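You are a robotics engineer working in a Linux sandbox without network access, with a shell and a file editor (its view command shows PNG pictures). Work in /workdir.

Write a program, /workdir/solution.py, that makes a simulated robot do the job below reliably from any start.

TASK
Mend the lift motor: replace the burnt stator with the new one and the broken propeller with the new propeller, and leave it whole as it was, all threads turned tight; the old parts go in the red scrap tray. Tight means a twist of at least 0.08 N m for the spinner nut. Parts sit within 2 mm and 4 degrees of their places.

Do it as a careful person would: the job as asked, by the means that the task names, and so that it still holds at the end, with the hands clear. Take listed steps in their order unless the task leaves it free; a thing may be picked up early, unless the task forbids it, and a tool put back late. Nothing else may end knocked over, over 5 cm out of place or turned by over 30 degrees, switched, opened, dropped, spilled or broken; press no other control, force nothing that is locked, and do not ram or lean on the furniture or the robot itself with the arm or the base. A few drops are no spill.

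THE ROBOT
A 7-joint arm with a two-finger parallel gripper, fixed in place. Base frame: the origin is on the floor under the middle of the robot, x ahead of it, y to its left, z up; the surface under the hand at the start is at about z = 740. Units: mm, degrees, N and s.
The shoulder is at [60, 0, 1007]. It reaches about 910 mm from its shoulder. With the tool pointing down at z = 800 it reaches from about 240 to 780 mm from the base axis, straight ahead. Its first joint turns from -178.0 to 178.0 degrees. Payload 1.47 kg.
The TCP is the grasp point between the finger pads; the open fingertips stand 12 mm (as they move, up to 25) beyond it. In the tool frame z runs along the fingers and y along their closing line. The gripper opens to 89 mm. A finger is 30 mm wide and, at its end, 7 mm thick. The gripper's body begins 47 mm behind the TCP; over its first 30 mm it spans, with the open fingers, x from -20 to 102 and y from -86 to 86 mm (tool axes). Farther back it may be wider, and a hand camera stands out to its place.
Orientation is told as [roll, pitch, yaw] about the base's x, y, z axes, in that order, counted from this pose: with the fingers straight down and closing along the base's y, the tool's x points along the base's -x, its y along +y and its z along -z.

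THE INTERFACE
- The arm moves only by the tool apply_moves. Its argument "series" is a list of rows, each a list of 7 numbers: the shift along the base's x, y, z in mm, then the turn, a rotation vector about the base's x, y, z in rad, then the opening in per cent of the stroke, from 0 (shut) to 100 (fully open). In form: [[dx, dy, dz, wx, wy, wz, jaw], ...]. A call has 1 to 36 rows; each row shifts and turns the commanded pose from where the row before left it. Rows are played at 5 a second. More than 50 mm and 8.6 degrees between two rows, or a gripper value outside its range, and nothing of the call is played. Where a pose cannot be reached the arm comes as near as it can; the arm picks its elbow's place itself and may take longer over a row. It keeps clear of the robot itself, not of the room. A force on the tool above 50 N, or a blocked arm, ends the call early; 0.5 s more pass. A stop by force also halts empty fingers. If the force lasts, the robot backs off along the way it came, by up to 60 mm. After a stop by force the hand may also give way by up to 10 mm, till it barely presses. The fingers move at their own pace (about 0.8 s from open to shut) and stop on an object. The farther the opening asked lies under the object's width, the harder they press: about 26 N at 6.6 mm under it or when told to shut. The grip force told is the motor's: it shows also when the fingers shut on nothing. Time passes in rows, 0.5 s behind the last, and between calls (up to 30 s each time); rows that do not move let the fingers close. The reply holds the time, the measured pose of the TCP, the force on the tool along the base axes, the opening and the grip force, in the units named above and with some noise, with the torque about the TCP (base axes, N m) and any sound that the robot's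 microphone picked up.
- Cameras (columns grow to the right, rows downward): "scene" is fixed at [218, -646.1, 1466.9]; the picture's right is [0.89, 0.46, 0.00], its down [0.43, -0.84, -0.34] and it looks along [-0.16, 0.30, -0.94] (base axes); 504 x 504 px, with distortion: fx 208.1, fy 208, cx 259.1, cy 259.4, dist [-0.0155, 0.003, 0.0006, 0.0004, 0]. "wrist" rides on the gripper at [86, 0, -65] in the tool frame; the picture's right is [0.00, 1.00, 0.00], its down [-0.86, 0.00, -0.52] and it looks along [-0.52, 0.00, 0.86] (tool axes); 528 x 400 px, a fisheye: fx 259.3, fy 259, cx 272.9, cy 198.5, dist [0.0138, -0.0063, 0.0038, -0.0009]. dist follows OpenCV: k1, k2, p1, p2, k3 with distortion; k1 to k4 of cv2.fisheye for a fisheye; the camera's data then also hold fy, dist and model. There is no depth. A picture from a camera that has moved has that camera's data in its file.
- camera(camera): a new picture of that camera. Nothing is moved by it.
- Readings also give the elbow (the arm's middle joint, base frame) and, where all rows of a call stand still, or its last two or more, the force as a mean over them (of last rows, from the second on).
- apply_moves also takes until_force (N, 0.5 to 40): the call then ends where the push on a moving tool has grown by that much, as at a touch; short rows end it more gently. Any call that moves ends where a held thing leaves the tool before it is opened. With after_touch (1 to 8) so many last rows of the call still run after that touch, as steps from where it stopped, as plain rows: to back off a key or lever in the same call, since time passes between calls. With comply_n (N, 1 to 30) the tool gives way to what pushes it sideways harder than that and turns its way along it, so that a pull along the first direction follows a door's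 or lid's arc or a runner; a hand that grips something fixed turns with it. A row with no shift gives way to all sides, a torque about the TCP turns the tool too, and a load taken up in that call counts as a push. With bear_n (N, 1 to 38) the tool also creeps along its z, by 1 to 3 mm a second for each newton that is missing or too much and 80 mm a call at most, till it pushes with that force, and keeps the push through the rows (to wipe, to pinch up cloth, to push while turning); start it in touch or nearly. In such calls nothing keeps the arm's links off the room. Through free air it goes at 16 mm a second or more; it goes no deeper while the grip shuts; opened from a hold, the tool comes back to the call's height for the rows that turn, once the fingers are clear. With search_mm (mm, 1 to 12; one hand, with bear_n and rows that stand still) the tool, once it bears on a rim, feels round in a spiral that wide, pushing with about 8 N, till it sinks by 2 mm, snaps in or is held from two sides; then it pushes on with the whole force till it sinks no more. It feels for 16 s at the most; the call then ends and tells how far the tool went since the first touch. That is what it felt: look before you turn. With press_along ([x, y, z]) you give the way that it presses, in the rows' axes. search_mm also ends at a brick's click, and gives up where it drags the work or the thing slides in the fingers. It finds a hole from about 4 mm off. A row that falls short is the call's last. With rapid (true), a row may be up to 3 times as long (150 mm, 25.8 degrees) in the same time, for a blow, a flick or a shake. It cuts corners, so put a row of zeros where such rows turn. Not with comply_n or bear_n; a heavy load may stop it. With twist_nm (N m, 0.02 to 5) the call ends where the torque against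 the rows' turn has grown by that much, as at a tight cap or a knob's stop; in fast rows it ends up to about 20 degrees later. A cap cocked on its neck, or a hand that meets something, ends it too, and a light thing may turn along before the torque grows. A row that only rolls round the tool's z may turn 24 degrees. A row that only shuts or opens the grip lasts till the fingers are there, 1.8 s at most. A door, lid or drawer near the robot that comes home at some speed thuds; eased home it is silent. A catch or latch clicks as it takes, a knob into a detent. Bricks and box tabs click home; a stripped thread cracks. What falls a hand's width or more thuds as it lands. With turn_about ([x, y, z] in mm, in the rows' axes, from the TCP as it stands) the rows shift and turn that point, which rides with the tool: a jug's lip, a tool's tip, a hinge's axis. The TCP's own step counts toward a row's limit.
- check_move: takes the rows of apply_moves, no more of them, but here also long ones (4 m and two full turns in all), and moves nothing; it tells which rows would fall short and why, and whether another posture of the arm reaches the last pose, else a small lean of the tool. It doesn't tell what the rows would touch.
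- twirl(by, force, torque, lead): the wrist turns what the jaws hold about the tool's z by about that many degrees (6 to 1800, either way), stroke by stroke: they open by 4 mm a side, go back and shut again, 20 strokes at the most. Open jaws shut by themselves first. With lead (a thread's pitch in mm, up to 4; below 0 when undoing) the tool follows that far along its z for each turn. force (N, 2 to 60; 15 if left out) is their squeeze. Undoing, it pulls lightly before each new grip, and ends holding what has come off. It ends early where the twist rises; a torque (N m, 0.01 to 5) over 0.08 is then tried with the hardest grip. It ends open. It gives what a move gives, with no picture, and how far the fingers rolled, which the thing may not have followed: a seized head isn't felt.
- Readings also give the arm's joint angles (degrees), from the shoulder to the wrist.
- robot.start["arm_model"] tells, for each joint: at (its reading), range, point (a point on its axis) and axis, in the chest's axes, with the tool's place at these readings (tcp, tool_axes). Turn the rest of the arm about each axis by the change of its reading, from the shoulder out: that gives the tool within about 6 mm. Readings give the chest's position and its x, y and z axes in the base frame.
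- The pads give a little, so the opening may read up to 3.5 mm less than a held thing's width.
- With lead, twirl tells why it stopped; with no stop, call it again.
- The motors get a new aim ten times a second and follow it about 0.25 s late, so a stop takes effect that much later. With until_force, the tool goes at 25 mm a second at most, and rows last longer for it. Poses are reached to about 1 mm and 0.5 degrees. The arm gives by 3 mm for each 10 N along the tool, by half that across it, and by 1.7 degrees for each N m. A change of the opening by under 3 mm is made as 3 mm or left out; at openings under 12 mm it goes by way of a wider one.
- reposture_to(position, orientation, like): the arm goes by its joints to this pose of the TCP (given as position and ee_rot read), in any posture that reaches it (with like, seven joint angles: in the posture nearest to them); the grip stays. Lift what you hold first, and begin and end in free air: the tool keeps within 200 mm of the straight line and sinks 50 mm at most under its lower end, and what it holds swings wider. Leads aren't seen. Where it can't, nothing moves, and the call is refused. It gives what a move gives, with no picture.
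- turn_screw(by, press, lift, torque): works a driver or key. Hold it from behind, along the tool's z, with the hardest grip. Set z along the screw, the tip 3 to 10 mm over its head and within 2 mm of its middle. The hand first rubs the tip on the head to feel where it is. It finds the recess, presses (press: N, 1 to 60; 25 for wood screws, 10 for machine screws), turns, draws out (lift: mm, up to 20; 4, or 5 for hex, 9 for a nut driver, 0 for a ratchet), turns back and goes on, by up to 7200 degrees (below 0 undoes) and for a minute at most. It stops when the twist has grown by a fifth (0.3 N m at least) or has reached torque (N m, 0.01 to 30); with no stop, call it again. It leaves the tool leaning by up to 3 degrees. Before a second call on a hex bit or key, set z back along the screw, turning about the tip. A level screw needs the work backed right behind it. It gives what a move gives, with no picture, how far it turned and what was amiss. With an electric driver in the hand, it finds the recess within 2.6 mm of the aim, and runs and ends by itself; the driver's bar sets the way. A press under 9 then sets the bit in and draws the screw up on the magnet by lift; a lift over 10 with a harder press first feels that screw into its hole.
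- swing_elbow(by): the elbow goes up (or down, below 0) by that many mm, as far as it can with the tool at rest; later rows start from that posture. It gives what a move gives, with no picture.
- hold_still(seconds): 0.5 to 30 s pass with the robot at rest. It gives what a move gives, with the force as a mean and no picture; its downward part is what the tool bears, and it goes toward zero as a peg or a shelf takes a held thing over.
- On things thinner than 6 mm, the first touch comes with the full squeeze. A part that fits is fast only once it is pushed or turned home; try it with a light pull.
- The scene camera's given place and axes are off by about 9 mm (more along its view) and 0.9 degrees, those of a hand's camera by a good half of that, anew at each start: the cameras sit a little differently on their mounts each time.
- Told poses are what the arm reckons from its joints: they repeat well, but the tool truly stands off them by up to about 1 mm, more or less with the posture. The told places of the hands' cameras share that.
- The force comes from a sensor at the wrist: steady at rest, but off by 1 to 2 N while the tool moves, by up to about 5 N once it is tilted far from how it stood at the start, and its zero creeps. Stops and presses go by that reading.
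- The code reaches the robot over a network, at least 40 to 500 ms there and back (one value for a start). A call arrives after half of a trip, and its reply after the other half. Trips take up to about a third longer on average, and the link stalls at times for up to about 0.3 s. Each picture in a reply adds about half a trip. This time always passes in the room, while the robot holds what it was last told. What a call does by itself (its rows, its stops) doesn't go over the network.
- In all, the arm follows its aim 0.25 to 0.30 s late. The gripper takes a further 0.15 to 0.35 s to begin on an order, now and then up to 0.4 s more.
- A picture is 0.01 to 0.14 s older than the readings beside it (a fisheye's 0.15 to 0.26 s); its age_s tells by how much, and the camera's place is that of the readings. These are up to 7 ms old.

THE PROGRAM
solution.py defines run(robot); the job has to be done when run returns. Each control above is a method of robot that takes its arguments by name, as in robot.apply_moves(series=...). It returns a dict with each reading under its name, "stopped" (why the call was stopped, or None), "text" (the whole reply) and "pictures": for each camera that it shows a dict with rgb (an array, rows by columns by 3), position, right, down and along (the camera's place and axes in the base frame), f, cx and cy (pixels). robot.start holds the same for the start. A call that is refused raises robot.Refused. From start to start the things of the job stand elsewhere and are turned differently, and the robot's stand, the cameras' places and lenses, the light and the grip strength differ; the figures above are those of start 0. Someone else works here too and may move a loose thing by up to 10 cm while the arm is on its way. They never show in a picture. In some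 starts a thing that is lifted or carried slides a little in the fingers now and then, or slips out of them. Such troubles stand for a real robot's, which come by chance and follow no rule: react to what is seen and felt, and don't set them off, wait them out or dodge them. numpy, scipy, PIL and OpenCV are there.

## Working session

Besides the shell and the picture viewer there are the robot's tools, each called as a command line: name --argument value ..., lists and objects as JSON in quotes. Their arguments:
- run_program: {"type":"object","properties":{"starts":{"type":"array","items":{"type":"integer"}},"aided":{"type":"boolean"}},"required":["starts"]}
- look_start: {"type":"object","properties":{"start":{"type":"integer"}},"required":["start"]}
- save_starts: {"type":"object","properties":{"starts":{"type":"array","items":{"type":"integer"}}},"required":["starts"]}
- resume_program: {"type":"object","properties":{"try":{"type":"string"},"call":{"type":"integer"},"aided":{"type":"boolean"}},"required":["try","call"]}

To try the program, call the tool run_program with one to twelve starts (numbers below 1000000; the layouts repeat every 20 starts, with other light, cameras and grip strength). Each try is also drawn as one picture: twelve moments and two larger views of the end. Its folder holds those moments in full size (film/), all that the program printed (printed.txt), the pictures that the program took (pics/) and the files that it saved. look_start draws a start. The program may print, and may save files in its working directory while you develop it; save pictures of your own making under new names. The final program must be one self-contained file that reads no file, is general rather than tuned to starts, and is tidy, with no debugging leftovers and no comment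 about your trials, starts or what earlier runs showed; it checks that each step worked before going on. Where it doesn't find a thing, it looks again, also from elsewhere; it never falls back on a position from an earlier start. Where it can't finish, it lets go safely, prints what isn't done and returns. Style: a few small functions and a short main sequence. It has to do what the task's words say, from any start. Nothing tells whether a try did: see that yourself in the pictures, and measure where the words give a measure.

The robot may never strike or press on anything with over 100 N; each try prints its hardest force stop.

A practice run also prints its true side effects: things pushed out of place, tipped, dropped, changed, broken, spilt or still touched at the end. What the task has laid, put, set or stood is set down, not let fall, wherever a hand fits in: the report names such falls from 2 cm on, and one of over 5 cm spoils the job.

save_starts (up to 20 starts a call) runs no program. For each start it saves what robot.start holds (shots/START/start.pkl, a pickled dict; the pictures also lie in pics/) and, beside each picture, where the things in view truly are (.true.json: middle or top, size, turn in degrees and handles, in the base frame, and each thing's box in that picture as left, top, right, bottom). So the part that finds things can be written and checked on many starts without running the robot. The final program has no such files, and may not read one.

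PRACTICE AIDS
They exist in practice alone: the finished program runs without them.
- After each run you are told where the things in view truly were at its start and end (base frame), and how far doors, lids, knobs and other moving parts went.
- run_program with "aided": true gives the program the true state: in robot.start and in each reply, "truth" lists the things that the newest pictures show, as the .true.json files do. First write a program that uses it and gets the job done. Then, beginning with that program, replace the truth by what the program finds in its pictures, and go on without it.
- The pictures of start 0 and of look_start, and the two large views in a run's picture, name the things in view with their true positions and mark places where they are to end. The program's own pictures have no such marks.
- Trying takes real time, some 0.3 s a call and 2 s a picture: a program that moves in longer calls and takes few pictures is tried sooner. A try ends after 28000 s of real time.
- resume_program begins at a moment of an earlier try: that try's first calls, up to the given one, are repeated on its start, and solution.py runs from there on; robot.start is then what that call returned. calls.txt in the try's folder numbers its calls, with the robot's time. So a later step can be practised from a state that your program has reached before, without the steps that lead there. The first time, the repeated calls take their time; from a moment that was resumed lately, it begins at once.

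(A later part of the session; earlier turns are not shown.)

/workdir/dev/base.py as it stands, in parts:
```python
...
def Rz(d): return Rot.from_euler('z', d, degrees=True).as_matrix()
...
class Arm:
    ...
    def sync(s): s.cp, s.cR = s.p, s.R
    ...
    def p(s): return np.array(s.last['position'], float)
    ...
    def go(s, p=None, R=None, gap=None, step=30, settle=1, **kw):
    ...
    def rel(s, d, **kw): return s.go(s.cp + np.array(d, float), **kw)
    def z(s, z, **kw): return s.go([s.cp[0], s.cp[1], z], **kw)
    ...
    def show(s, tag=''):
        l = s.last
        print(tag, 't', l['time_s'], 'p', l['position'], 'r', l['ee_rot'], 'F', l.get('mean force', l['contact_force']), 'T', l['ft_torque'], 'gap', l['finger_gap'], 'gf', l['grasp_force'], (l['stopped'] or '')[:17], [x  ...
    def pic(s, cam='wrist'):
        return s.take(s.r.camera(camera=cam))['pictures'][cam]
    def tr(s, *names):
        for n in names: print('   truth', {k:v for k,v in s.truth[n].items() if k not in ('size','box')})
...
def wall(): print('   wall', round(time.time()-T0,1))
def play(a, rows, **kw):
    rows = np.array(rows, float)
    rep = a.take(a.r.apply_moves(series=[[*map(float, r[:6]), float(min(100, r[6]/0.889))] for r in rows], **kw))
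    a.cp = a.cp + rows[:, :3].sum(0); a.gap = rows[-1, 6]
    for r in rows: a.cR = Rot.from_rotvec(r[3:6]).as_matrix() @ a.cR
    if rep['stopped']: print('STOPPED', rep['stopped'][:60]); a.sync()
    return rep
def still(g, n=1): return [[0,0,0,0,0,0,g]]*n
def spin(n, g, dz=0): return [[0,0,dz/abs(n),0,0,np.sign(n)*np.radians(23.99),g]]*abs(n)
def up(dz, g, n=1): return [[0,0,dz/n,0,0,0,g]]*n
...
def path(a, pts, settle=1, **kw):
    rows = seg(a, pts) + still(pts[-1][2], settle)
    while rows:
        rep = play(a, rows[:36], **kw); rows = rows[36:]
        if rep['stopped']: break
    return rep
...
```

resume_program --try "009_start6" --call 124 --aided true

```text
start 6: the program ran to its end; ended at 340 s after 112 calls; force stops 0; side effects: lift nut is still touched; picture: runs/010_start6/film.png
truly, at the start (base frame, mm): new stator middle [611.0, -386.0, 756.0], turned -90.0 degrees; new propeller middle [610.0, -291.0, 766.0], turned 135.0 degrees; propeller collar middle [436.0, -401.0, 816.0], turned -135.0 degrees; motor bell middle [436.0, -401.0, 802.0], turned -135.0 degrees; spinner nut middle [436.0, -401.0, 833.0], turned -135.0 degrees; burnt stator middle [436.0, -401.0, 785.0], turned -135.0 degrees; broken propeller middle [445.0, -389.0, 806.0], turned -127.0 degrees; lift scrap top [314.0, -573.0, 753.0], turned -135.0 degrees; motor test block middle [436.0, -401.0, 771.0], turned -135.0 degrees; red scrap tray middle [314.0, -573.0, 761.0], turned -135.0 degrees; blue project board middle [461.0, -426.0, 756.0], turned -135.0 degrees
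truly, at the end (base frame, mm): new stator middle [437.0, -401.0, 785.0], turned -105.0 degrees; new propeller middle [437.0, -401.0, 808.0], turned 60.0 degrees; propeller collar middle [436.0, -400.0, 817.0], turned -135.0 degrees; motor bell middle [436.0, -401.0, 803.0], turned -134.0 degrees; spinner nut middle [436.0, -401.0, 856.0], turned 128.0 degrees; burnt stator middle [330.0, -557.0, 760.0], turned -135.0 degrees; broken propeller middle [295.0, -591.0, 758.0], turned -46.0 degrees; lift scrap top [312.0, -575.0, 753.0], turned -135.0 degrees; motor test block middle [436.0, -401.0, 771.0], turned -135.0 degrees; blue project board middle [461.0, -426.0, 756.0], turned -135.0 degrees; red scrap tray middle [312.0, -575.0, 761.0], turned -135.0 degrees; lift motor leaflet middle [656.0, -599.0, 873.0], turned -137.0 degrees
03, 0.0] gap 22.0 gf 27.6  []
up t 289.9 p [609.2, -291.1, 789.7] r [0.4, -0.1, 135.1] F [-1.5, -2.4, -1.7] T [0.02, 0.04, 0.0] gap 22.0 gf 28.2  []
   truth {'name': 'new propeller', 'centre': [437.0, -400.0, 848.0], 'yaw': 53.0, 'tilt': 1, 'foot_top_z': [842.0, 854.0]}
STOPPED stopped in row 8: the force on the tool changed by as much a
prop off [ 1.  -0.4] t 299.8 p [437.4, -400.0, 845.0] r [0.2, 0.3, 53.1] F [-0.1, -0.5, 0.7] T [0.1, 0.03, 0.01] gap 22.0 gf 28.1 stopped in row 8: []
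    expected 854.6 827.6
STOPPED stopped in row 17: the force on the tool changed by as much 
prop off [ 1.6 -0. ] t 308.0 p [436.9, -400.2, 826.8] r [0.2, 0.3, 53.1] F [0.1, -0.4, 0.4] T [0.07, 0.01, 0.03] gap 22.0 gf 27.4 stopped in row 17 []
    expected 854.6 827.6
open t 309.2 p [436.9, -400.2, 826.8] r [0.3, 0.3, 53.1] F [0.07, -0.4, 0.21] T [0.07, -0.01, 0.03] gap 36.0 gf 0.2  []
   truth {'name': 'new propeller', 'centre': [437.0, -400.0, 808.0], 'yaw': 53.0, 'tilt': 0, 'foot_top_z': [802.0, 813.0]}
   wall 380.0
 t 313.1 p [380.4, -492.5, 775.0] r [0.1, -0.1, 44.9] F [0.1, -0.5, 0.1] T [0.09, 0.0, 0.02] gap 36.0 gf 0.1  []
collar t 314.8 p [380.5, -492.5, 775.1] r [0.1, -0.1, 44.9] F [0.02, -0.46, 0.03] T [0.06, -0.01, 0.02] gap 22.0 gf 27.4  []
   truth {'name': 'propeller collar', 'centre': [436.0, -401.0, 848.0], 'yaw': -135.0, 'tilt': 0, 'foot_top_z': [844.0, 853.0]}
STOPPED stopped in row 4: the force on the tool changed by as much a
collar off [ 1.5 -0.8] t 322.6 p [437.6, -400.3, 853.3] r [0.1, -0.1, 44.9] F [0.1, -0.5, 0.0] T [0.07, 0.01, 0.02] gap 22.0 gf 27.7 stopped in row 4: []
    expected 854.6 838.6
STOPPED stopped in row 11: the force on the tool changed by as much 
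collar off [1.6 0.2] t 330.1 p [436.8, -399.8, 838.6] r [0.1, -0.1, 44.9] F [0.1, -0.5, 0.3] T [0.06, 0.0, 0.02] gap 22.0 gf 28.5 stopped in row 11 []
    expected 854.6 838.6
open t 331.4 p [436.7, -399.7, 838.6] r [0.1, -0.1, 44.9] F [-0.05, -0.49, 0.15] T [0.07, -0.03, 0.02] gap 36.0 gf 0.0  []
   truth {'name': 'propeller collar', 'centre': [436.0, -400.0, 817.0], 'yaw': -135.0, 'tilt': 0, 'foot_top_z': [813.0, 821.0]}
   wall 431.4
 t 335.5 p [425.4, -538.9, 775.7] r [0.0, -0.1, 44.9] F [0.2, -0.4, 0.1] T [0.06, 0.0, 0.01] gap 36.0 gf 0.0  []
nut t 337.2 p [425.4, -538.9, 775.6] r [0.0, -0.1, 44.9] F [0.08, -0.38, 0.04] T [0.08, -0.01, 0.01] gap 20.8 gf 28.4  []
   truth {'name': 'spinner nut', 'centre': [436.0, -401.0, 856.0], 'yaw': 128.0, 'tilt': 0, 'foot_top_z': [843.0, 868.0]}
```

```bash
cd /workdir; cat runs/010*/printed.txt | cut -c1-200 | grep -v STOPPED; ls runs/010*/pics/*wrist.png | xargs -n1 basename | tr '\n' ' '; tail -1 runs/010*/calls.txt
```

```text
stator t 227.8 p [611.0, -385.8, 774.8] r [0.1, 0.3, 59.9] F [0.17, -0.18, 0.4] T [0.04, -0.01, 0.01] gap 39.6 gf 28.1  []
   truth {'name': 'new stator', 'centre': [435.0, -401.0, 831.0], 'yaw': -105.0, 'tilt': 0, 'foot_top_z': [823.0, 838.0]}
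stator off [2.1 0.6] t 236.1 p [437.2, -399.4, 818.0] r [0.1, 0.1, 45.0] F [-0.7, -1.3, 0.8] T [-0.04, -0.04, 0.01] gap 39.6 gf 27.3 stopped in row 5: []
    expected 819.2 804.2
stator off [1.2 1.2] t 242.9 p [436.5, -400.3, 811.4] r [0.1, 0.2, 45.0] F [0.0, -1.2, -0.8] T [0.01, 0.01, 0.01] gap 39.6 gf 27.4 stopped in row 7: []
    expected 819.2 804.2
stator off [ 1.5 -0.1] t 250.2 p [436.6, -400.4, 807.6] r [0.0, 0.2, 45.0] F [-0.8, -0.5, -0.5] T [0.02, -0.07, 0.01] gap 39.6 gf 27.3 stopped in row 10 []
    expected 819.2 804.2
stator off [0.1 0.1] t 255.6 p [436.5, -400.8, 803.7] r [0.1, 0.2, 45.0] F [-0.1, 0.0, 0.4] T [0.04, -0.01, 0.01] gap 39.6 gf 27.9 stopped in row 11 []
    expected 819.2 804.2
open t 256.9 p [436.5, -400.8, 803.7] r [0.1, 0.2, 45.0] F [-0.09, -0.28, 0.09] T [0.05, -0.02, 0.01] gap 56.0 gf 0.0  []
   truth {'name': 'new stator', 'centre': [436.0, -401.0, 785.0], 'yaw': -105.0, 'tilt': 0, 'foot_top_z': [778.0, 792.0]}
   wall 244.2
 t 260.5 p [330.0, -443.2, 779.6] r [0.0, -0.1, 44.9] F [-0.1, -0.4, 0.2] T [0.07, -0.03, 0.02] gap 64.0 gf 0.1  []
bell t 262.2 p [329.9, -443.1, 779.7] r [0.0, -0.1, 44.9] F [-0.1, -0.31, 0.28] T [0.05, -0.03, 0.01] gap 48.0 gf 27.6  []
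   truth {'name': 'motor bell', 'centre': [436.0, -401.0, 835.0], 'yaw': -135.0, 'tilt': 0, 'foot_top_z': [810.0, 861.0]}
bell off [ 1.7 -0.1] t 269.6 p [437.1, -400.0, 819.9] r [0.1, -0.1, 44.9] F [-0.5, -1.3, -0.1] T [0.05, -0.01, 0.01] gap 48.0 gf 27.6 stopped in row 6: []
    expected 824 807
bell off [0.8 0.2] t 277.4 p [436.7, -400.6, 808.4] r [0.1, -0.1, 44.9] F [0.0, -0.3, 0.2] T [0.07, 0.01, 0.02] gap 48.0 gf 28.2 stopped in row 12 []
    expected 824 807
   truth {'name': 'motor bell', 'centre': [437.0, -401.0, 803.0], 'yaw': -135.0, 'tilt': 0, 'foot_top_z': [778.0, 829.0]}
press t 278.7 p [436.7, -400.7, 808.3] r [-0.1, -0.1, 44.8] F [-0.3, -0.2, 4.7] T [0.11, 0.05, 0.02] gap 48.0 gf 27.5  []
open t 280.3 p [436.6, -400.5, 808.3] r [0.1, -0.2, 44.9] F [0.02, -0.32, 0.27] T [0.07, 0.0, 0.01] gap 64.0 gf 0.1  []
   truth {'name': 'motor bell', 'centre': [437.0, -401.0, 803.0], 'yaw': -135.0, 'tilt': 0, 'foot_top_z': [778.0, 829.0]}
   wall 303.4
 t 285.9 p [609.6, -290.3, 784.4] r [0.3, -0.1, 135.1] F [-0.1, -0.4, 0.0] T [0.07, -0.03, 0.02] gap 36.0 gf 0.0  []
prop t 287.8 p [609.3, -291.3, 785.9] r [0.4, 0.0, 135.1] F [-1.0, -1.05, 1.66] T [0.05, 0.03, 0.0] gap 22.0 gf 27.6  []
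up t 289.9 p [609.2, -291.1, 789.7] r [0.4, -0.1, 135.1] F [-1.5, -2.4, -1.7] T [0.02, 0.04, 0.0] gap 22.0 gf 28.2  []
   truth {'name': 'new propeller', 'centre': [437.0, -400.0, 848.0], 'yaw': 53.0, 'tilt': 1, 'foot_top_z': [842.0, 854.0]}
prop off [ 1.  -0.4] t 299.8 p [437.4, -400.0, 845.0] r [0.2, 0.3, 53.1] F [-0.1, -0.5, 0.7] T [0.1, 0.03, 0.01] gap 22.0 gf 28.1 stopped in row 8: []
    expected 854.6 827.6
prop off [ 1.6 -0. ] t 308.0 p [436.9, -400.2, 826.8] r [0.2, 0.3, 53.1] F [0.1, -0.4, 0.4] T [0.07, 0.01, 0.03] gap 22.0 gf 27.4 stopped in row 17 []
    expected 854.6 827.6
open t 309.2 p [436.9, -400.2, 826.8] r [0.3, 0.3, 53.1] F [0.07, -0.4, 0.21] T [0.07, -0.01, 0.03] gap 36.0 gf 0.2  []
   truth {'name': 'new propeller', 'centre': [437.0, -400.0, 808.0], 'yaw': 53.0, 'tilt': 0, 'foot_top_z': [802.0, 813.0]}
   wall 380.0
 t 313.1 p [380.4, -492.5, 775.0] r [0.1, -0.1, 44.9] F [0.1, -0.5, 0.1] T [0.09, 0.0, 0.02] gap 36.0 gf 0.1  []
collar t 314.8 p [380.5, -492.5, 775.1] r [0.1, -0.1, 44.9] F [0.02, -0.46, 0.03] T [0.06, -0.01, 0.02] gap 22.0 gf 27.4  []
   truth {'name': 'propeller collar', 'centre': [436.0, -401.0, 848.0], 'yaw': -135.0, 'tilt': 0, 'foot_top_z': [844.0, 853.0]}
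collar off [ 1.5 -0.8] t 322.6 p [437.6, -400.3, 853.3] r [0.1, -0.1, 44.9] F [0.1, -0.5, 0.0] T [0.07, 0.01, 0.02] gap 22.0 gf 27.7 stopped in row 4: []
    expected 854.6 838.6
collar off [1.6 0.2] t 330.1 p [436.8, -399.8, 838.6] r [0.1, -0.1, 44.9] F [0.1, -0.5, 0.3] T [0.06, 0.0, 0.02] gap 22.0 gf 28.5 stopped in row 11 []
    expected 854.6 838.6
open t 331.4 p [436.7, -399.7, 838.6] r [0.1, -0.1, 44.9] F [-0.05, -0.49, 0.15] T [0.07, -0.03, 0.02] gap 36.0 gf 0.0  []
   truth {'name': 'propeller collar', 'centre': [436.0, -400.0, 817.0], 'yaw': -135.0, 'tilt': 0, 'foot_top_z': [813.0, 821.0]}
   wall 431.4
 t 335.5 p [425.4, -538.9, 775.7] r [0.0, -0.1, 44.9] F [0.2, -0.4, 0.1] T [0.06, 0.0, 0.01] gap 36.0 gf 0.0  []
nut t 337.2 p [425.4, -538.9, 775.6] r [0.0, -0.1, 44.9] F [0.08, -0.38, 0.04] T [0.08, -0.01, 0.01] gap 20.8 gf 28.4  []
   truth {'name': 'spinner nut', 'centre': [436.0, -401.0, 856.0], 'yaw': 128.0, 'tilt': 0, 'foot_top_z': [843.0, 868.0]}
156_wrist.png 158_wrist.png 160_wrist.png 162_wrist.png 164_wrist.png 191_wrist.png 193_wrist.png 195_wrist.png 199_wrist.png 201_wrist.png 215_wrist.png 218_wrist.png 220_wrist.png 222_wrist.png 225_wrist.png 228_wrist.png 242_wrist.png 244_wrist.png 246_wrist.png 249_wrist.png 251_wrist.png 266_wrist.png 268_wrist.png 270_wrist.png 274_wrist.png 276_wrist.png 236 339.8 s camera
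```

```bash
cd /workdir; cat >> dev/base.py <<'E'
def fix(a):
    f = np.array(a.last.get('mean force', a.last['contact_force']))
    e = a.p - f*[0.15,0.15,0.3] - a.cp
    a.cp = a.cp + np.where(abs(e) > 0.9, e, 0)
def insert(a, xy, ztouch, zseat, tag):
    a.go([*xy, ztouch+3], settle=0)
    a.z(zseat-3, step=2.5, until_force=4, settle=0); a.show(tag+' down'); print('    expected', ztouch, zseat)
    if a.p[2] > zseat + 2.5:
        play(a, still(0, 5), bear_n=8, search_mm=4); a.show(tag+' search'); a.sync(); fix(a)
E
cat > dev/e9.py <<'E'
def run(robot):
    a = Arm(robot)
    m = np.array([436.1,-400.8]); yaw=-45; H = Rz(yaw+90); B = Rz(yaw)
    at = lambda u, v: m + (B @ [u, v, 0])[:2]
    pn, pc, pb = np.array([425.2,-539.6]), np.array([380.2,-492.8]), np.array([329.9,-443.1])
    s = np.array([611.0,-386.0]); HS = Rz(yaw+105)
    path(a, [([*m, 860], H, 56, 30), ([*s, 860], HS, 56, 40), ([*s, 775.2], HS, 56, 30)])
    play(a, still(0, 1)); a.show('stator')
    path(a, [([*s, 850], HS, 0, 30), ([*m, 850], H, 0, 40)], settle=0)
    insert(a, m + [2.0, 1.5], 819.2, 804.2, 'stator')
    play(a, still(56)); a.show('open'); a.sync(); a.pic(); a.tr('new stator'); wall()
    path(a, [([*m, 850], H, 64, 30), ([*pb, 850], H, 64, 40), ([*pb, 779.5], H, 64, 20)]); a.show()
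    play(a, still(0, 1)); a.show('bell')
    path(a, [([*pb, 840], H, 0, 30), ([*m, 840], H, 0, 40)], settle=0)
    insert(a, m, 824, 807, 'bell')
    for i in range(8):
        a.rel([0,0,-1], settle=2); a.show('press')
        if 'heard' in a.last['text']: break
    a.rel([0,0,-1], settle=2); a.show('press')
    a.z(a.p[2], settle=2); a.show('relax')
    play(a, still(64)); a.show('open'); fix(a); a.pic(); a.tr('motor bell'); wall()
    q = np.array([609.5,-291.2]); HQ = Rz(yaw+180); HP = Rz(yaw+98)
    path(a, [([*m, 875], H, 64, 30), ([*q, 875], HQ, 36, 40), ([*q, 787.8], HQ, 36, 30)]); a.show()
    play(a, still(0, 1)); a.show('prop')
    path(a, [([*q, 800], HQ, 0, 5), ([*q, 870], HQ, 0, 30), ([*m, 870], HP, 0, 40)], settle=0)
    insert(a, m, 854.6, 827.6, 'prop')
    play(a, still(36)); a.show('open'); fix(a); a.pic(); a.tr('new propeller'); wall()
    path(a, [([*m, 875], HP, 36, 30), ([*pc, 875], H, 36, 40), ([*pc, 775.6], H, 36, 30)]); a.show()
    play(a, still(0, 1)); a.show('collar')
    path(a, [([*pc, 870], H, 0, 30), ([*m, 870], H, 0, 40)], settle=0); a.pic(); a.tr('new propeller')
    insert(a, m + [-1.5, 2], 854.6, 838.6, 'collar')
    play(a, still(36)); a.show('open'); fix(a); a.pic(); a.tr('propeller collar', 'new propeller'); wall()
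    path(a, [([*m, 875], H, 36, 30), ([*pn, 875], H, 36, 40), ([*pn, 776], H, 36, 30)]); a.show()
    play(a, still(0, 1)); a.show('nut')
    path(a, [([*pn, 870], H, 0, 30), ([*m, 870], H, 0, 40)], settle=0)
    play(a, spin(10, 0)); a.show('wound'); a.go([*m, 858]); a.pic(); a.tr('spinner nut', 'new propeller')
E
cat dev/base.py dev/e9.py > solution.py
```

```text
(no output)
```

resume_program --try "009_start6" --call 124 --aided true

```text
start 6: the program ran to its end; ended at 314 s after 48 calls; force stops 0; side effects: lift nut is still touched; picture: runs/011_start6/film.png
truly, at the start (base frame, mm): new stator middle [611.0, -386.0, 756.0], turned -90.0 degrees; new propeller middle [610.0, -291.0, 766.0], turned 135.0 degrees; propeller collar middle [436.0, -401.0, 816.0], turned -135.0 degrees; motor bell middle [436.0, -401.0, 802.0], turned -135.0 degrees; spinner nut middle [436.0, -401.0, 833.0], turned -135.0 degrees; burnt stator middle [436.0, -401.0, 785.0], turned -135.0 degrees; broken propeller middle [445.0, -389.0, 806.0], turned -127.0 degrees; lift scrap top [314.0, -573.0, 753.0], turned -135.0 degrees; motor test block middle [436.0, -401.0, 771.0], turned -135.0 degrees; red scrap tray middle [314.0, -573.0, 761.0], turned -135.0 degrees; blue project board middle [461.0, -426.0, 756.0], turned -135.0 degrees
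truly, at the end (base frame, mm): new stator middle [437.0, -401.0, 785.0], turned -103.0 degrees; new propeller middle [438.0, -401.0, 808.0], turned 66.0 degrees; propeller collar middle [438.0, -401.0, 818.0], turned -135.0 degrees; motor bell middle [437.0, -401.0, 804.0], turned -125.0 degrees; spinner nut middle [437.0, -401.0, 841.0], turned 4.0 degrees; burnt stator middle [330.0, -558.0, 760.0], turned -135.0 degrees; broken propeller middle [295.0, -591.0, 758.0], turned -46.0 degrees; lift scrap top [313.0, -575.0, 753.0], turned -135.0 degrees; motor test block middle [436.0, -401.0, 771.0], turned -135.0 degrees; blue project board middle [461.0, -426.0, 756.0], turned -135.0 degrees; red scrap tray middle [313.0, -575.0, 761.0], turned -135.0 degrees; lift motor leaflet middle [656.0, -599.0, 873.0], turned -137.0 degrees; landing pad middle [137.0, -722.0, 764.0], its own corners [[139.0, -731.0, 741.0], [147.0, -606.0, 750.0], [165.0, -677.0, 830.0], [130.0, -875.0, 741.0]], 19% lying open
n the tool changed by as much a
prop down t 269.7 p [437.1, -401.6, 854.1] r [0.0, -0.2, 52.9] F [-0.5, -0.1, 0.7] T [0.08, 0.0, 0.01] gap 22.0 gf 28.1 stopped in row 4: []
    expected 854.6 827.6
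STOPPED stopped in row 5: it sank and bears again, or is held from t
prop search t 273.3 p [436.6, -401.6, 828.3] r [0.0, -0.1, 52.9] F [-0.92, 0.24, 3.07] T [0.08, 0.0, 0.0] gap 22.0 gf 28.0 stopped in row 5: ['the tool went since the first touch: [-0.5, 0.4, -25.5]']
open t 274.5 p [436.5, -401.6, 828.2] r [0.0, -0.1, 52.9] F [0.07, -0.53, 0.54] T [0.09, 0.02, 0.01] gap 36.0 gf 0.1  []
   truth {'name': 'new propeller', 'centre': [437.0, -401.0, 808.0], 'yaw': 53.0, 'tilt': 0, 'foot_top_z': [802.0, 813.0]}
   wall 134.0
 t 277.2 p [380.7, -493.0, 776.5] r [0.2, -0.1, 45.2] F [0.1, -0.3, 0.1] T [0.06, 0.01, 0.01] gap 36.0 gf 0.1  []
collar t 278.6 p [380.8, -493.0, 776.4] r [0.2, -0.1, 45.2] F [0.05, -0.47, 0.07] T [0.09, -0.01, 0.01] gap 22.0 gf 27.9  []
   truth {'name': 'new propeller', 'centre': [437.0, -401.0, 808.0], 'yaw': 61.0, 'tilt': 0, 'foot_top_z': [802.0, 813.0]}
STOPPED stopped in row 4: the force on the tool changed by as much a
collar down t 282.9 p [435.6, -399.0, 855.6] r [-0.1, -0.1, 45.1] F [0.4, -0.4, 0.4] T [0.06, -0.03, 0.01] gap 22.0 gf 28.2 stopped in row 4: []
    expected 854.6 838.6
collar search t 301.2 p [438.3, -400.6, 838.3] r [-0.4, 0.0, 44.6] F [0.83, -1.03, 7.49] T [0.24, 0.17, -0.01] gap 22.0 gf 28.3  ['the tool went since the first touch: [2.0, -1.0, -1.9]']
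open t 303.3 p [437.8, -400.6, 838.4] r [-0.4, 0.0, 44.6] F [0.08, -0.39, 0.29] T [0.08, 0.01, 0.01] gap 36.0 gf 0.0  []
   truth {'name': 'propeller collar', 'centre': [437.0, -402.0, 817.0], 'yaw': -135.0, 'tilt': 0, 'foot_top_z': [813.0, 821.0]}
   truth {'name': 'new propeller', 'centre': [437.0, -401.0, 808.0], 'yaw': 66.0, 'tilt': 0, 'foot_top_z': [802.0, 813.0]}
   wall 225.8
 t 306.2 p [427.5, -541.5, 773.5] r [-0.3, 0.0, 45.0] F [0.6, -1.3, 2.7] T [0.07, 0.05, 0.02] gap 36.0 gf 0.0  []
nut t 307.6 p [426.3, -540.7, 774.1] r [-0.1, 0.0, 45.0] F [-1.03, 0.24, 4.92] T [0.17, 0.11, 0.03] gap 20.8 gf 28.1  []
wound t 312.5 p [438.1, -402.0, 866.1] r [0.0, 0.0, -75.3] F [0.2, -0.5, -0.1] T [0.07, 0.01, 0.01] gap 20.4 gf 28.2  []
   truth {'name': 'spinner nut', 'centre': [437.0, -401.0, 841.0], 'yaw': 4.0, 'tilt': 1, 'foot_top_z': [828.0, 853.0]}
   truth {'name': 'new propeller', 'centre': [438.0, -401.0, 808.0], 'yaw': 66.0, 'tilt': 1, 'foot_top_z': [802.0, 814.0]}
```

```bash
cd /workdir; cat runs/011*/printed.txt | cut -c1-300 | grep -v STOPPED | head -32; tail -1 runs/011*/calls.txt
```

```text
stator t 226.5 p [611.4, -386.0, 774.8] r [0.2, 0.1, 59.7] F [0.15, -0.25, 0.09] T [0.03, -0.03, 0.02] gap 39.6 gf 27.8  []
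stator down t 231.3 p [438.6, -399.1, 818.5] r [0.1, 0.2, 45.0] F [0.1, -0.1, -0.3] T [0.04, 0.01, 0.01] gap 39.6 gf 27.3 stopped in row 4: []
    expected 819.2 804.2
stator search t 234.2 p [436.8, -400.6, 803.4] r [0.1, 0.2, 45.1] F [-1.68, -0.4, 3.59] T [0.06, 0.01, 0.02] gap 39.6 gf 28.0 stopped in row 5: ['the tool went since the first touch: [-2.0, -1.1, -14.8]']
open t 235.4 p [436.7, -400.6, 803.3] r [0.1, 0.2, 45.1] F [0.1, -0.21, 0.37] T [0.03, 0.03, 0.01] gap 55.6 gf 0.0  []
   truth {'name': 'new stator', 'centre': [437.0, -401.0, 785.0], 'yaw': -103.0, 'tilt': 0, 'foot_top_z': [778.0, 792.0]}
   wall 37.8
 t 238.1 p [330.6, -443.6, 780.3] r [-0.1, -0.1, 45.0] F [0.1, -0.2, 0.0] T [0.03, 0.0, 0.01] gap 63.6 gf 0.0  []
bell t 240.0 p [330.4, -443.4, 780.2] r [0.0, -0.2, 45.0] F [0.16, -0.27, 0.19] T [0.06, 0.05, 0.01] gap 48.0 gf 27.0  []
bell down t 245.2 p [436.6, -401.1, 808.9] r [0.0, -0.2, 45.0] F [-0.1, -0.2, 0.4] T [0.05, -0.02, 0.01] gap 48.0 gf 27.1 stopped in row 10 []
    expected 824 807
press t 246.3 p [436.6, -401.1, 808.8] r [0.0, -0.2, 45.0] F [-0.53, 0.49, 2.17] T [0.02, 0.01, 0.01] gap 48.0 gf 27.0  []
press t 247.5 p [436.6, -401.1, 808.8] r [0.0, -0.1, 45.0] F [-1.02, 0.97, 4.36] T [0.04, 0.0, 0.01] gap 48.0 gf 27.4  []
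press t 248.7 p [436.7, -401.1, 808.8] r [0.0, -0.1, 45.0] F [-1.72, 1.71, 6.18] T [0.06, 0.05, 0.01] gap 48.0 gf 27.6  []
press t 249.9 p [436.7, -401.1, 808.7] r [0.0, -0.1, 45.0] F [-2.39, 2.44, 7.97] T [0.1, 0.05, 0.01] gap 48.0 gf 27.4  []
press t 251.1 p [436.7, -401.1, 808.7] r [0.0, -0.1, 45.0] F [-3.1, 3.16, 9.74] T [0.11, 0.09, 0.01] gap 48.0 gf 27.5  []
press t 252.3 p [436.7, -401.2, 808.7] r [0.0, -0.1, 45.0] F [-3.79, 3.94, 11.56] T [0.13, 0.1, 0.01] gap 48.0 gf 27.5  []
press t 253.5 p [436.8, -401.2, 808.7] r [0.0, -0.1, 45.0] F [-4.46, 4.62, 13.28] T [0.13, 0.1, 0.01] gap 48.0 gf 27.7  []
press t 254.7 p [436.8, -401.2, 808.5] r [0.0, -0.1, 45.0] F [-5.13, 5.29, 14.88] T [0.14, 0.13, 0.01] gap 48.0 gf 27.9  []
press t 255.9 p [436.8, -401.2, 808.5] r [0.0, -0.1, 45.0] F [-5.14, 5.27, 15.05] T [0.14, 0.13, 0.01] gap 48.0 gf 27.9  []
relax t 257.1 p [436.4, -401.2, 808.7] r [0.0, -0.1, 45.0] F [0.44, 0.06, 1.29] T [0.03, 0.0, 0.01] gap 48.0 gf 27.8  []
open t 258.2 p [436.3, -401.2, 808.7] r [0.0, -0.1, 45.0] F [-0.06, -0.14, 0.23] T [0.01, -0.03, 0.01] gap 64.0 gf 0.1  []
   truth {'name': 'motor bell', 'centre': [436.0, -401.0, 803.0], 'yaw': -135.0, 'tilt': 0, 'foot_top_z': [778.0, 829.0]}
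   wall 101.2
 t 262.6 p [610.0, -291.4, 787.3] r [-0.2, -0.1, 134.9] F [-0.2, -0.3, 0.4] T [0.05, -0.04, 0.01] gap 36.0 gf 0.1  []
prop t 263.8 p [609.7, -291.9, 787.4] r [-0.1, -0.1, 134.9] F [-0.45, -0.58, 0.28] T [-0.01, 0.0, 0.0] gap 22.0 gf 27.7  []
prop down t 269.7 p [437.1, -401.6, 854.1] r [0.0, -0.2, 52.9] F [-0.5, -0.1, 0.7] T [0.08, 0.0, 0.01] gap 22.0 gf 28.1 stopped in row 4: []
    expected 854.6 827.6
prop search t 273.3 p [436.6, -401.6, 828.3] r [0.0, -0.1, 52.9] F [-0.92, 0.24, 3.07] T [0.08, 0.0, 0.0] gap 22.0 gf 28.0 stopped in row 5: ['the tool went since the first touch: [-0.5, 0.4, -25.5]']
open t 274.5 p [436.5, -401.6, 828.2] r [0.0, -0.1, 52.9] F [0.07, -0.53, 0.54] T [0.09, 0.02, 0.01] gap 36.0 gf 0.1  []
   truth {'name': 'new propeller', 'centre': [437.0, -401.0, 808.0], 'yaw': 53.0, 'tilt': 0, 'foot_top_z': [802.0, 813.0]}
   wall 134.0
172 313.5 s camera
```

```bash
cd /workdir; grep -nE " 24[0-9]\.[0-9] s" runs/011*/calls.txt; cat > dev/e10.py <<'E'
def run(robot):
    a = Arm(robot); wall()
    for f in (8, 14, 20, 26, 32):
        play(a, still(0, 6), bear_n=f); a.show('bear %d' % f)
        if 'heard' in a.last['text']: break
    a.pic(); a.tr('motor bell')
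    play(a, still(0, 3)); a.show('still')
    play(a, up(1, 0, 2) + still(0, 2)); a.show('up1')
    play(a, still(64, 3)); a.show('open')
    play(a, up(10, 64, 2) + still(64, 2)); a.show('up10')
    a.pic(); a.tr('motor bell'); wall()
E
cat dev/base.py dev/e10.py > solution.py
```

```text
134:134 240.0 s apply_moves
135:135 241.8 s apply_moves
136:136 242.6 s apply_moves
137:137 245.2 s apply_moves
138:138 246.3 s apply_moves
139:139 247.5 s apply_moves
140:140 248.7 s apply_moves
141:141 249.9 s apply_moves
```

resume_program --try "011_start6" --call 137 --aided true

```text
start 6: the program ran to its end; ended at 261 s after 11 calls; force stops 0; side effects: lift block is still touched; picture: runs/012_start6/film.png
truly, at the start (base frame, mm): new stator middle [611.0, -386.0, 756.0], turned -90.0 degrees; new propeller middle [610.0, -291.0, 766.0], turned 135.0 degrees; propeller collar middle [436.0, -401.0, 816.0], turned -135.0 degrees; motor bell middle [436.0, -401.0, 802.0], turned -135.0 degrees; spinner nut middle [436.0, -401.0, 833.0], turned -135.0 degrees; burnt stator middle [436.0, -401.0, 785.0], turned -135.0 degrees; broken propeller middle [445.0, -389.0, 806.0], turned -127.0 degrees; lift scrap top [314.0, -573.0, 753.0], turned -135.0 degrees; motor test block middle [436.0, -401.0, 771.0], turned -135.0 degrees; red scrap tray middle [314.0, -573.0, 761.0], turned -135.0 degrees; blue project board middle [461.0, -426.0, 756.0], turned -135.0 degrees
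truly, at the end (base frame, mm): new stator middle [437.0, -401.0, 785.0], turned -103.0 degrees; new propeller middle [610.0, -292.0, 766.0], turned 135.0 degrees; propeller collar middle [380.0, -493.0, 753.0], turned -135.0 degrees; motor bell middle [437.0, -402.0, 803.0], turned -135.0 degrees; spinner nut middle [426.0, -540.0, 761.0], turned 128.0 degrees; burnt stator middle [330.0, -558.0, 760.0], turned -135.0 degrees; broken propeller middle [295.0, -592.0, 758.0], turned -46.0 degrees; lift scrap top [313.0, -575.0, 753.0], turned -135.0 degrees; motor test block middle [437.0, -401.0, 771.0], turned -135.0 degrees; blue project board middle [461.0, -426.0, 756.0], turned -135.0 degrees; red scrap tray middle [313.0, -575.0, 761.0], turned -135.0 degrees; lift motor leaflet middle [656.0, -599.0, 873.0], turned -137.0 degrees; landing pad middle [137.0, -722.0, 764.0], its own corners [[139.0, -731.0, 741.0], [147.0, -606.0, 750.0], [165.0, -677.0, 830.0], [130.0, -875.0, 741.0]], 19% lying open
   wall 49.3
bear 8 t 246.9 p [436.5, -401.1, 808.7] r [0.0, -0.2, 45.0] F [-2.55, 2.69, 6.87] T [0.1, 0.08, 0.01] gap 48.0 gf 27.6  []
bear 14 t 248.7 p [436.5, -401.2, 808.7] r [0.0, -0.1, 45.0] F [-4.78, 4.95, 12.43] T [0.14, 0.13, 0.01] gap 48.0 gf 27.7  []
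bear 20 t 250.5 p [436.5, -401.0, 802.3] r [0.0, -0.1, 45.0] F [-5.88, 5.85, 15.19] T [0.18, 0.09, 0.02] gap 48.0 gf 27.5  []
bear 26 t 252.3 p [436.7, -401.2, 791.9] r [0.0, -0.1, 45.0] F [-7.24, 7.46, 19.42] T [0.25, 0.29, 0.0] gap 47.6 gf 26.4  []
bear 32 t 254.1 p [436.7, -401.3, 791.9] r [0.0, -0.1, 45.0] F [-11.33, 12.01, 30.68] T [0.31, 0.3, -0.01] gap 47.6 gf 27.1  []
   truth {'name': 'motor bell', 'centre': [437.0, -401.0, 803.0], 'yaw': -135.0, 'tilt': 0, 'foot_top_z': [777.0, 829.0]}
still t 255.4 p [436.8, -401.4, 791.9] r [0.0, -0.1, 45.0] F [-11.44, 12.06, 31.24] T [0.31, 0.33, -0.02] gap 47.6 gf 26.6  []
up1 t 256.8 p [436.8, -401.5, 791.9] r [0.0, 0.0, 45.0] F [-9.56, 9.69, 29.16] T [0.36, 0.31, 0.0] gap 47.6 gf 26.3  []
open t 259.2 p [436.6, -401.5, 792.2] r [0.0, -0.1, 45.0] F [-0.05, -0.45, 0.27] T [0.08, -0.04, 0.01] gap 63.6 gf 0.2  []
up10 t 260.6 p [437.3, -402.2, 788.8] r [0.0, -0.1, 45.0] F [-0.65, 0.36, 5.14] T [0.08, 0.08, 0.04] gap 64.4 gf 2.6  []
   truth {'name': 'motor bell', 'centre': [437.0, -402.0, 803.0], 'yaw': -135.0, 'tilt': 0, 'foot_top_z': [778.0, 829.0]}
   wall 103.6
```

```bash
cd /workdir; cat runs/012*/printed.txt | cut -c1-300 | head -5
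```

```text
   wall 49.3
bear 8 t 246.9 p [436.5, -401.1, 808.7] r [0.0, -0.2, 45.0] F [-2.55, 2.69, 6.87] T [0.1, 0.08, 0.01] gap 48.0 gf 27.6  []
bear 14 t 248.7 p [436.5, -401.2, 808.7] r [0.0, -0.1, 45.0] F [-4.78, 4.95, 12.43] T [0.14, 0.13, 0.01] gap 48.0 gf 27.7  []
bear 20 t 250.5 p [436.5, -401.0, 802.3] r [0.0, -0.1, 45.0] F [-5.88, 5.85, 15.19] T [0.18, 0.09, 0.02] gap 48.0 gf 27.5  []
bear 26 t 252.3 p [436.7, -401.2, 791.9] r [0.0, -0.1, 45.0] F [-7.24, 7.46, 19.42] T [0.25, 0.29, 0.0] gap 47.6 gf 26.4  []
```

```bash
cd /workdir; cat > dev/e10.py <<'E'
def run(robot):
    a = Arm(robot); wall()
    m = a.p[:2]
    for f in (7, 12):
        play(a, still(0, 7), bear_n=f, comply_n=1); a.show('bear %d' % f)
        if 'heard' in a.last['text']: break
    play(a, still(64, 1)); a.show('open')
    play(a, up(60, 64, 3) + still(64, 1)); a.show('up'); a.sync()
    a.go([*m, 860], gap=0); a.show('closed'); a.pic(); a.tr('motor bell')
    a.z(848, step=2, until_force=3, settle=0); a.show('touch')
    for f in (10, 16, 22, 28, 35):
        play(a, still(0, 6), bear_n=f, comply_n=1); a.show('bear %d' % f)
        if 'heard' in a.last['text']: break
    play(a, up(30, 0, 3) + still(0, 1)); a.show('up'); a.sync()
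    a.pic(); a.tr('motor bell'); wall()
E
cat dev/base.py dev/e10.py > solution.py
```

```text
(no output)
```

resume_program --try "011_start6" --call 137 --aided true

```text
start 6: the program ran to its end; ended at 262 s after 12 calls; force stops 0; side effects: none; picture: runs/013_start6/film.png
truly, at the start (base frame, mm): new stator middle [611.0, -386.0, 756.0], turned -90.0 degrees; new propeller middle [610.0, -291.0, 766.0], turned 135.0 degrees; propeller collar middle [436.0, -401.0, 816.0], turned -135.0 degrees; motor bell middle [436.0, -401.0, 802.0], turned -135.0 degrees; spinner nut middle [436.0, -401.0, 833.0], turned -135.0 degrees; burnt stator middle [436.0, -401.0, 785.0], turned -135.0 degrees; broken propeller middle [445.0, -389.0, 806.0], turned -127.0 degrees; lift scrap top [314.0, -573.0, 753.0], turned -135.0 degrees; motor test block middle [436.0, -401.0, 771.0], turned -135.0 degrees; red scrap tray middle [314.0, -573.0, 761.0], turned -135.0 degrees; blue project board middle [461.0, -426.0, 756.0], turned -135.0 degrees
truly, at the end (base frame, mm): new stator middle [437.0, -401.0, 785.0], turned -103.0 degrees; new propeller middle [610.0, -291.0, 766.0], turned 135.0 degrees; propeller collar middle [379.0, -493.0, 753.0], turned -135.0 degrees; motor bell middle [436.0, -401.0, 802.0], turned -135.0 degrees; spinner nut middle [425.0, -540.0, 761.0], turned 128.0 degrees; burnt stator middle [330.0, -558.0, 760.0], turned -135.0 degrees; broken propeller middle [295.0, -591.0, 758.0], turned -46.0 degrees; lift scrap top [312.0, -575.0, 753.0], turned -135.0 degrees; motor test block middle [436.0, -401.0, 771.0], turned -135.0 degrees; blue project board middle [461.0, -426.0, 756.0], turned -135.0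 degrees; red scrap tray middle [312.0, -575.0, 761.0], turned -135.0 degrees; lift motor leaflet middle [656.0, -599.0, 873.0], turned -137.0 degrees
   wall 3.0
bear 7 t 247.1 p [436.1, -400.9, 808.8] r [-0.3, -0.2, 45.0] F [-0.44, 1.0, 5.42] T [0.05, 0.0, 0.02] gap 48.0 gf 27.6  []
bear 12 t 249.1 p [436.2, -401.1, 808.7] r [-0.2, -0.2, 45.0] F [-0.74, 0.98, 10.49] T [0.06, 0.03, 0.01] gap 48.0 gf 27.8  []
open t 250.7 p [436.1, -400.9, 808.8] r [-0.1, -0.2, 45.0] F [-0.15, -0.05, 0.34] T [0.0, -0.03, 0.02] gap 64.0 gf 0.0  []
up t 252.1 p [434.6, -398.9, 861.0] r [0.3, -0.3, 45.0] F [0.1, -0.1, 0.0] T [0.02, 0.01, 0.01] gap 64.0 gf 0.1  []
closed t 253.7 p [436.2, -401.4, 859.8] r [0.3, -0.3, 45.0] F [0.0, 0.0, -0.2] T [0.0, -0.01, 0.0] gap 0.0 gf 21.4  []
   truth {'name': 'motor bell', 'centre': [436.0, -401.0, 803.0], 'yaw': -135.0, 'tilt': 0, 'foot_top_z': [778.0, 829.0]}
STOPPED stopped in row 6: the force on the tool changed by as much a
touch t 255.5 p [435.9, -401.1, 853.4] r [0.4, -0.3, 45.0] F [0.0, -0.4, 0.4] T [0.07, 0.0, 0.01] gap 0.0 gf 21.9 stopped in row 6: []
bear 10 t 257.3 p [436.3, -401.2, 853.0] r [0.1, 0.1, 45.0] F [-1.37, 1.16, 8.74] T [0.08, 0.01, 0.0] gap 0.0 gf 21.7  []
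bear 16 t 259.1 p [436.3, -401.8, 852.6] r [-0.3, 0.1, 45.0] F [-1.34, 0.97, 14.41] T [0.1, 0.02, 0.0] gap 0.0 gf 21.5  []
bear 22 t 260.9 p [435.8, -400.8, 851.9] r [-0.6, 0.1, 45.0] F [-1.67, 1.35, 20.64] T [0.11, 0.02, 0.01] gap 0.0 gf 22.2  ['heard: snap']
up t 262.3 p [432.5, -396.5, 866.3] r [0.5, -0.2, 45.0] F [-0.3, -0.3, -0.1] T [0.06, -0.05, 0.01] gap 0.0 gf 21.9  []
   truth {'name': 'motor bell', 'centre': [436.0, -401.0, 802.0], 'yaw': -135.0, 'tilt': 0, 'foot_top_z': [776.0, 828.0]}
   wall 32.3
```

```bash
cd /workdir; cat runs/013*/printed.txt | cut -c1-300 | head -5
```

```text
   wall 3.0
bear 7 t 247.1 p [436.1, -400.9, 808.8] r [-0.3, -0.2, 45.0] F [-0.44, 1.0, 5.42] T [0.05, 0.0, 0.02] gap 48.0 gf 27.6  []
bear 12 t 249.1 p [436.2, -401.1, 808.7] r [-0.2, -0.2, 45.0] F [-0.74, 0.98, 10.49] T [0.06, 0.03, 0.01] gap 48.0 gf 27.8  []
open t 250.7 p [436.1, -400.9, 808.8] r [-0.1, -0.2, 45.0] F [-0.15, -0.05, 0.34] T [0.0, -0.03, 0.02] gap 64.0 gf 0.0  []
up t 252.1 p [434.6, -398.9, 861.0] r [0.3, -0.3, 45.0] F [0.1, -0.1, 0.0] T [0.02, 0.01, 0.01] gap 64.0 gf 0.1  []
```

```bash
cd /workdir; tail -1 runs/013*/calls.txt; cat > dev/e11.py <<'E'
def insert(a, xy, ztouch, zseat, tag):
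    a.go([*xy, ztouch+3], settle=0); fix(a)
    a.go([*xy, zseat-3], step=2.5, until_force=4, settle=0); a.show(tag+' down'); print('    expected', ztouch, zseat)
    if a.p[2] > zseat + 2.5:
        play(a, still(0, 5), bear_n=8, search_mm=4); a.show(tag+' search'); a.sync()
def run(robot):
    a = Arm(robot)
    m = np.array([436.1,-400.8]); yaw=-45; H = Rz(yaw+90); B = Rz(yaw)
    pn, pc = np.array([425.2,-539.6]), np.array([379.4,-492.8])
    q = np.array([609.5,-291.2]); HQ = Rz(yaw+180); HP = Rz(yaw+98)
    path(a, [([*q, 866], HQ, 36, 40), ([*q, 820], HQ, 36, 30)], settle=0); fix(a); a.go([*q, 787.8], settle=0); a.show()
    play(a, still(0, 1)); a.show('prop')
    path(a, [([*q, 800], HQ, 0, 5), ([*q, 870], HQ, 0, 30), ([*m, 870], HP, 0, 40)], settle=0)
    insert(a, m, 854.6, 827.6, 'prop')
    play(a, still(36)); a.show('open'); a.pic(); a.tr('new propeller'); wall()
    path(a, [([*m, 875], HP, 36, 30), ([*pc, 875], H, 36, 40), ([*pc, 810], H, 36, 30)], settle=0); fix(a); a.go([*pc, 775.6], settle=0); a.show()
    play(a, still(0, 1)); a.show('collar')
    path(a, [([*pc, 870], H, 0, 30), ([*m, 870], H, 0, 40)], settle=0); a.pic(); a.tr('new propeller')
    insert(a, m, 854.6, 838.6, 'collar')
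    play(a, still(36)); a.show('open'); a.pic(); a.tr('propeller collar', 'new propeller'); wall()
    path(a, [([*m, 875], H, 36, 30), ([*pn, 875], H, 36, 40), ([*pn, 815], H, 36, 30)], settle=0); fix(a); a.go([*pn, 776], settle=0); a.show()
    play(a, still(0, 1)); a.show('nut')
    path(a, [([*pn, 870], H, 0, 30), ([*m, 866], H, 0, 40)], settle=0)
    play(a, spin(10, 0)); a.show('wound'); fix(a); a.go([*m, 859], settle=0); a.pic(); a.tr('spinner nut', 'new propeller')
    a.z(848, step=1.5, until_force=2, settle=0); a.show('touch'); wall()
    play(a, still(0,2) + spin(-12, 0) + still(0, 2), bear_n=3); a.show('first'); a.sync(); a.pic(); a.tr('spinner nut', 'new propeller')
    play(a, up(6, 0, 6), until_force=2.5); a.show('pull'); a.sync(); wall()
E
cat dev/base.py dev/e11.py > solution.py
```

```text
149 262.4 s camera
```

resume_program --try "013_start6" --call 149 --aided true

```text
start 6: the program ran to its end; ended at 308 s after 28 calls; force stops 0; side effects: lift nut is still touched; picture: runs/014_start6/film.png
truly, at the start (base frame, mm): new stator middle [611.0, -386.0, 756.0], turned -90.0 degrees; new propeller middle [610.0, -291.0, 766.0], turned 135.0 degrees; propeller collar middle [436.0, -401.0, 816.0], turned -135.0 degrees; motor bell middle [436.0, -401.0, 802.0], turned -135.0 degrees; spinner nut middle [436.0, -401.0, 833.0], turned -135.0 degrees; burnt stator middle [436.0, -401.0, 785.0], turned -135.0 degrees; broken propeller middle [445.0, -389.0, 806.0], turned -127.0 degrees; lift scrap top [314.0, -573.0, 753.0], turned -135.0 degrees; motor test block middle [436.0, -401.0, 771.0], turned -135.0 degrees; red scrap tray middle [314.0, -573.0, 761.0], turned -135.0 degrees; blue project board middle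 [461.0, -426.0, 756.0], turned -135.0 degrees
truly, at the end (base frame, mm): new stator middle [436.0, -401.0, 785.0], turned -103.0 degrees; new propeller middle [436.0, -401.0, 806.0], turned 63.0 degrees; propeller collar middle [436.0, -401.0, 816.0], turned -135.0 degrees; motor bell middle [436.0, -401.0, 802.0], turned -135.0 degrees; spinner nut middle [436.0, -401.0, 838.0], turned 78.0 degrees; burnt stator middle [330.0, -558.0, 760.0], turned -135.0 degrees; broken propeller middle [295.0, -591.0, 758.0], turned -46.0 degrees; lift scrap top [312.0, -575.0, 753.0], turned -135.0 degrees; motor test block middle [436.0, -401.0, 771.0], turned -135.0 degrees; blue project board middle [461.0, -426.0, 756.0], turned -135.0 degrees; red scrap tray middle [312.0, -575.0, 761.0], turned -135.0 degrees; lift motor leaflet middle [656.0, -599.0, 873.0], turned -137.0 degrees; landing pad middle [137.0, -722.0, 764.0], its own corners [[139.0, -731.0, 741.0], [147.0, -606.0, 750.0], [165.0, -677.0, 830.0], [130.0, -875.0, 741.0]], 19% lying open
': 'new propeller', 'centre': [436.0, -401.0, 806.0], 'yaw': 56.0, 'tilt': 0, 'foot_top_z': [801.0, 812.0]}
   wall 53.6
 t 280.6 p [379.0, -493.7, 775.1] r [0.2, 0.0, 44.8] F [0.1, -0.3, 0.3] T [0.05, 0.0, 0.01] gap 36.0 gf 0.1  []
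collar t 282.0 p [379.0, -493.5, 774.8] r [0.2, 0.0, 44.8] F [-0.05, -0.39, 0.18] T [0.06, 0.0, 0.01] gap 22.0 gf 27.7  []
   truth {'name': 'new propeller', 'centre': [436.0, -401.0, 806.0], 'yaw': 63.0, 'tilt': 0, 'foot_top_z': [801.0, 812.0]}
STOPPED stopped in row 9: the force on the tool changed by as much a
collar down t 287.9 p [435.6, -401.4, 837.7] r [0.3, 0.0, 44.8] F [-0.2, -0.4, 0.6] T [0.08, -0.01, 0.01] gap 22.0 gf 27.6 stopped in row 9: []
    expected 854.6 838.6
open t 289.3 p [435.6, -401.4, 837.6] r [0.3, 0.0, 44.8] F [-0.16, -0.49, 0.22] T [0.07, -0.02, 0.01] gap 36.0 gf 0.0  []
   truth {'name': 'propeller collar', 'centre': [436.0, -401.0, 816.0], 'yaw': -135.0, 'tilt': 0, 'foot_top_z': [812.0, 820.0]}
   truth {'name': 'new propeller', 'centre': [436.0, -401.0, 806.0], 'yaw': 63.0, 'tilt': 0, 'foot_top_z': [801.0, 812.0]}
   wall 74.1
 t 292.8 p [424.8, -540.2, 776.1] r [0.3, 0.0, 44.8] F [0.2, -0.4, 0.1] T [0.07, 0.02, 0.02] gap 36.0 gf 0.1  []
nut t 294.2 p [424.7, -540.1, 775.9] r [0.3, 0.0, 44.8] F [0.2, -0.43, 0.0] T [0.05, 0.03, 0.02] gap 20.8 gf 27.7  []
wound t 299.1 p [435.5, -401.2, 866.2] r [0.1, 0.2, -75.6] F [0.2, -0.5, -0.1] T [0.07, 0.01, 0.01] gap 20.8 gf 27.5  []
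   truth {'name': 'spinner nut', 'centre': [436.0, -401.0, 844.0], 'yaw': 8.0, 'tilt': 0, 'foot_top_z': [832.0, 857.0]}
   truth {'name': 'new propeller', 'centre': [436.0, -401.0, 806.0], 'yaw': 63.0, 'tilt': 0, 'foot_top_z': [801.0, 812.0]}
STOPPED stopped in row 6: the force on the tool changed by as much a
touch t 301.7 p [435.9, -401.0, 853.4] r [0.1, 0.1, -75.0] F [0.4, -0.6, 0.4] T [0.1, 0.03, 0.03] gap 20.8 gf 27.4 stopped in row 6: []
   wall 91.7
first t 306.0 p [435.9, -401.3, 852.4] r [0.0, 0.0, -3.0] F [0.39, -0.28, 1.59] T [0.1, 0.04, 0.03] gap 20.8 gf 27.9  []
   truth {'name': 'spinner nut', 'centre': [436.0, -401.0, 838.0], 'yaw': 79.0, 'tilt': 0, 'foot_top_z': [825.0, 850.0]}
   truth {'name': 'new propeller', 'centre': [436.0, -401.0, 806.0], 'yaw': 63.0, 'tilt': 0, 'foot_top_z': [801.0, 812.0]}
STOPPED stopped in row 5: the force on the tool changed by as much a
pull t 307.6 p [435.9, -401.3, 852.4] r [0.1, 0.0, -2.9] F [0.6, -0.9, -0.6] T [0.12, 0.02, 0.03] gap 20.8 gf 27.9 stopped in row 5: []
   wall 112.4
```

```bash
cd /workdir; cat runs/014*/printed.txt | cut -c1-300 | head -12; tail -5 runs/014*/calls.txt
```

```text
 t 266.6 p [609.2, -290.8, 787.6] r [0.2, 0.1, 135.0] F [-0.3, -0.3, -0.1] T [0.05, -0.06, 0.02] gap 36.0 gf 0.1  []
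prop t 267.8 p [609.0, -291.1, 788.7] r [0.3, 0.1, 134.9] F [-0.34, -0.49, 0.2] T [0.06, -0.02, 0.01] gap 22.0 gf 28.4  []
STOPPED stopped in row 14: the force on the tool changed by as much 
prop down t 276.0 p [436.3, -401.2, 827.2] r [0.2, 0.0, 53.2] F [-0.1, -0.2, 0.9] T [0.08, 0.0, 0.01] gap 22.0 gf 28.0 stopped in row 14 []
    expected 854.6 827.6
open t 277.2 p [436.3, -401.1, 827.2] r [0.2, 0.0, 53.2] F [0.08, -0.5, 0.54] T [0.07, 0.01, 0.01] gap 36.0 gf 0.0  []
   truth {'name': 'new propeller', 'centre': [436.0, -401.0, 806.0], 'yaw': 56.0, 'tilt': 0, 'foot_top_z': [801.0, 812.0]}
   wall 53.6
 t 280.6 p [379.0, -493.7, 775.1] r [0.2, 0.0, 44.8] F [0.1, -0.3, 0.3] T [0.05, 0.0, 0.01] gap 36.0 gf 0.1  []
collar t 282.0 p [379.0, -493.5, 774.8] r [0.2, 0.0, 44.8] F [-0.05, -0.39, 0.18] T [0.06, 0.0, 0.01] gap 22.0 gf 27.7  []
   truth {'name': 'new propeller', 'centre': [436.0, -401.0, 806.0], 'yaw': 63.0, 'tilt': 0, 'foot_top_z': [801.0, 812.0]}
STOPPED stopped in row 9: the force on the tool changed by as much a
173 300.0 s camera
174 301.7 s apply_moves
175 306.0 s apply_moves
176 306.0 s camera
177 307.6 s apply_moves
```

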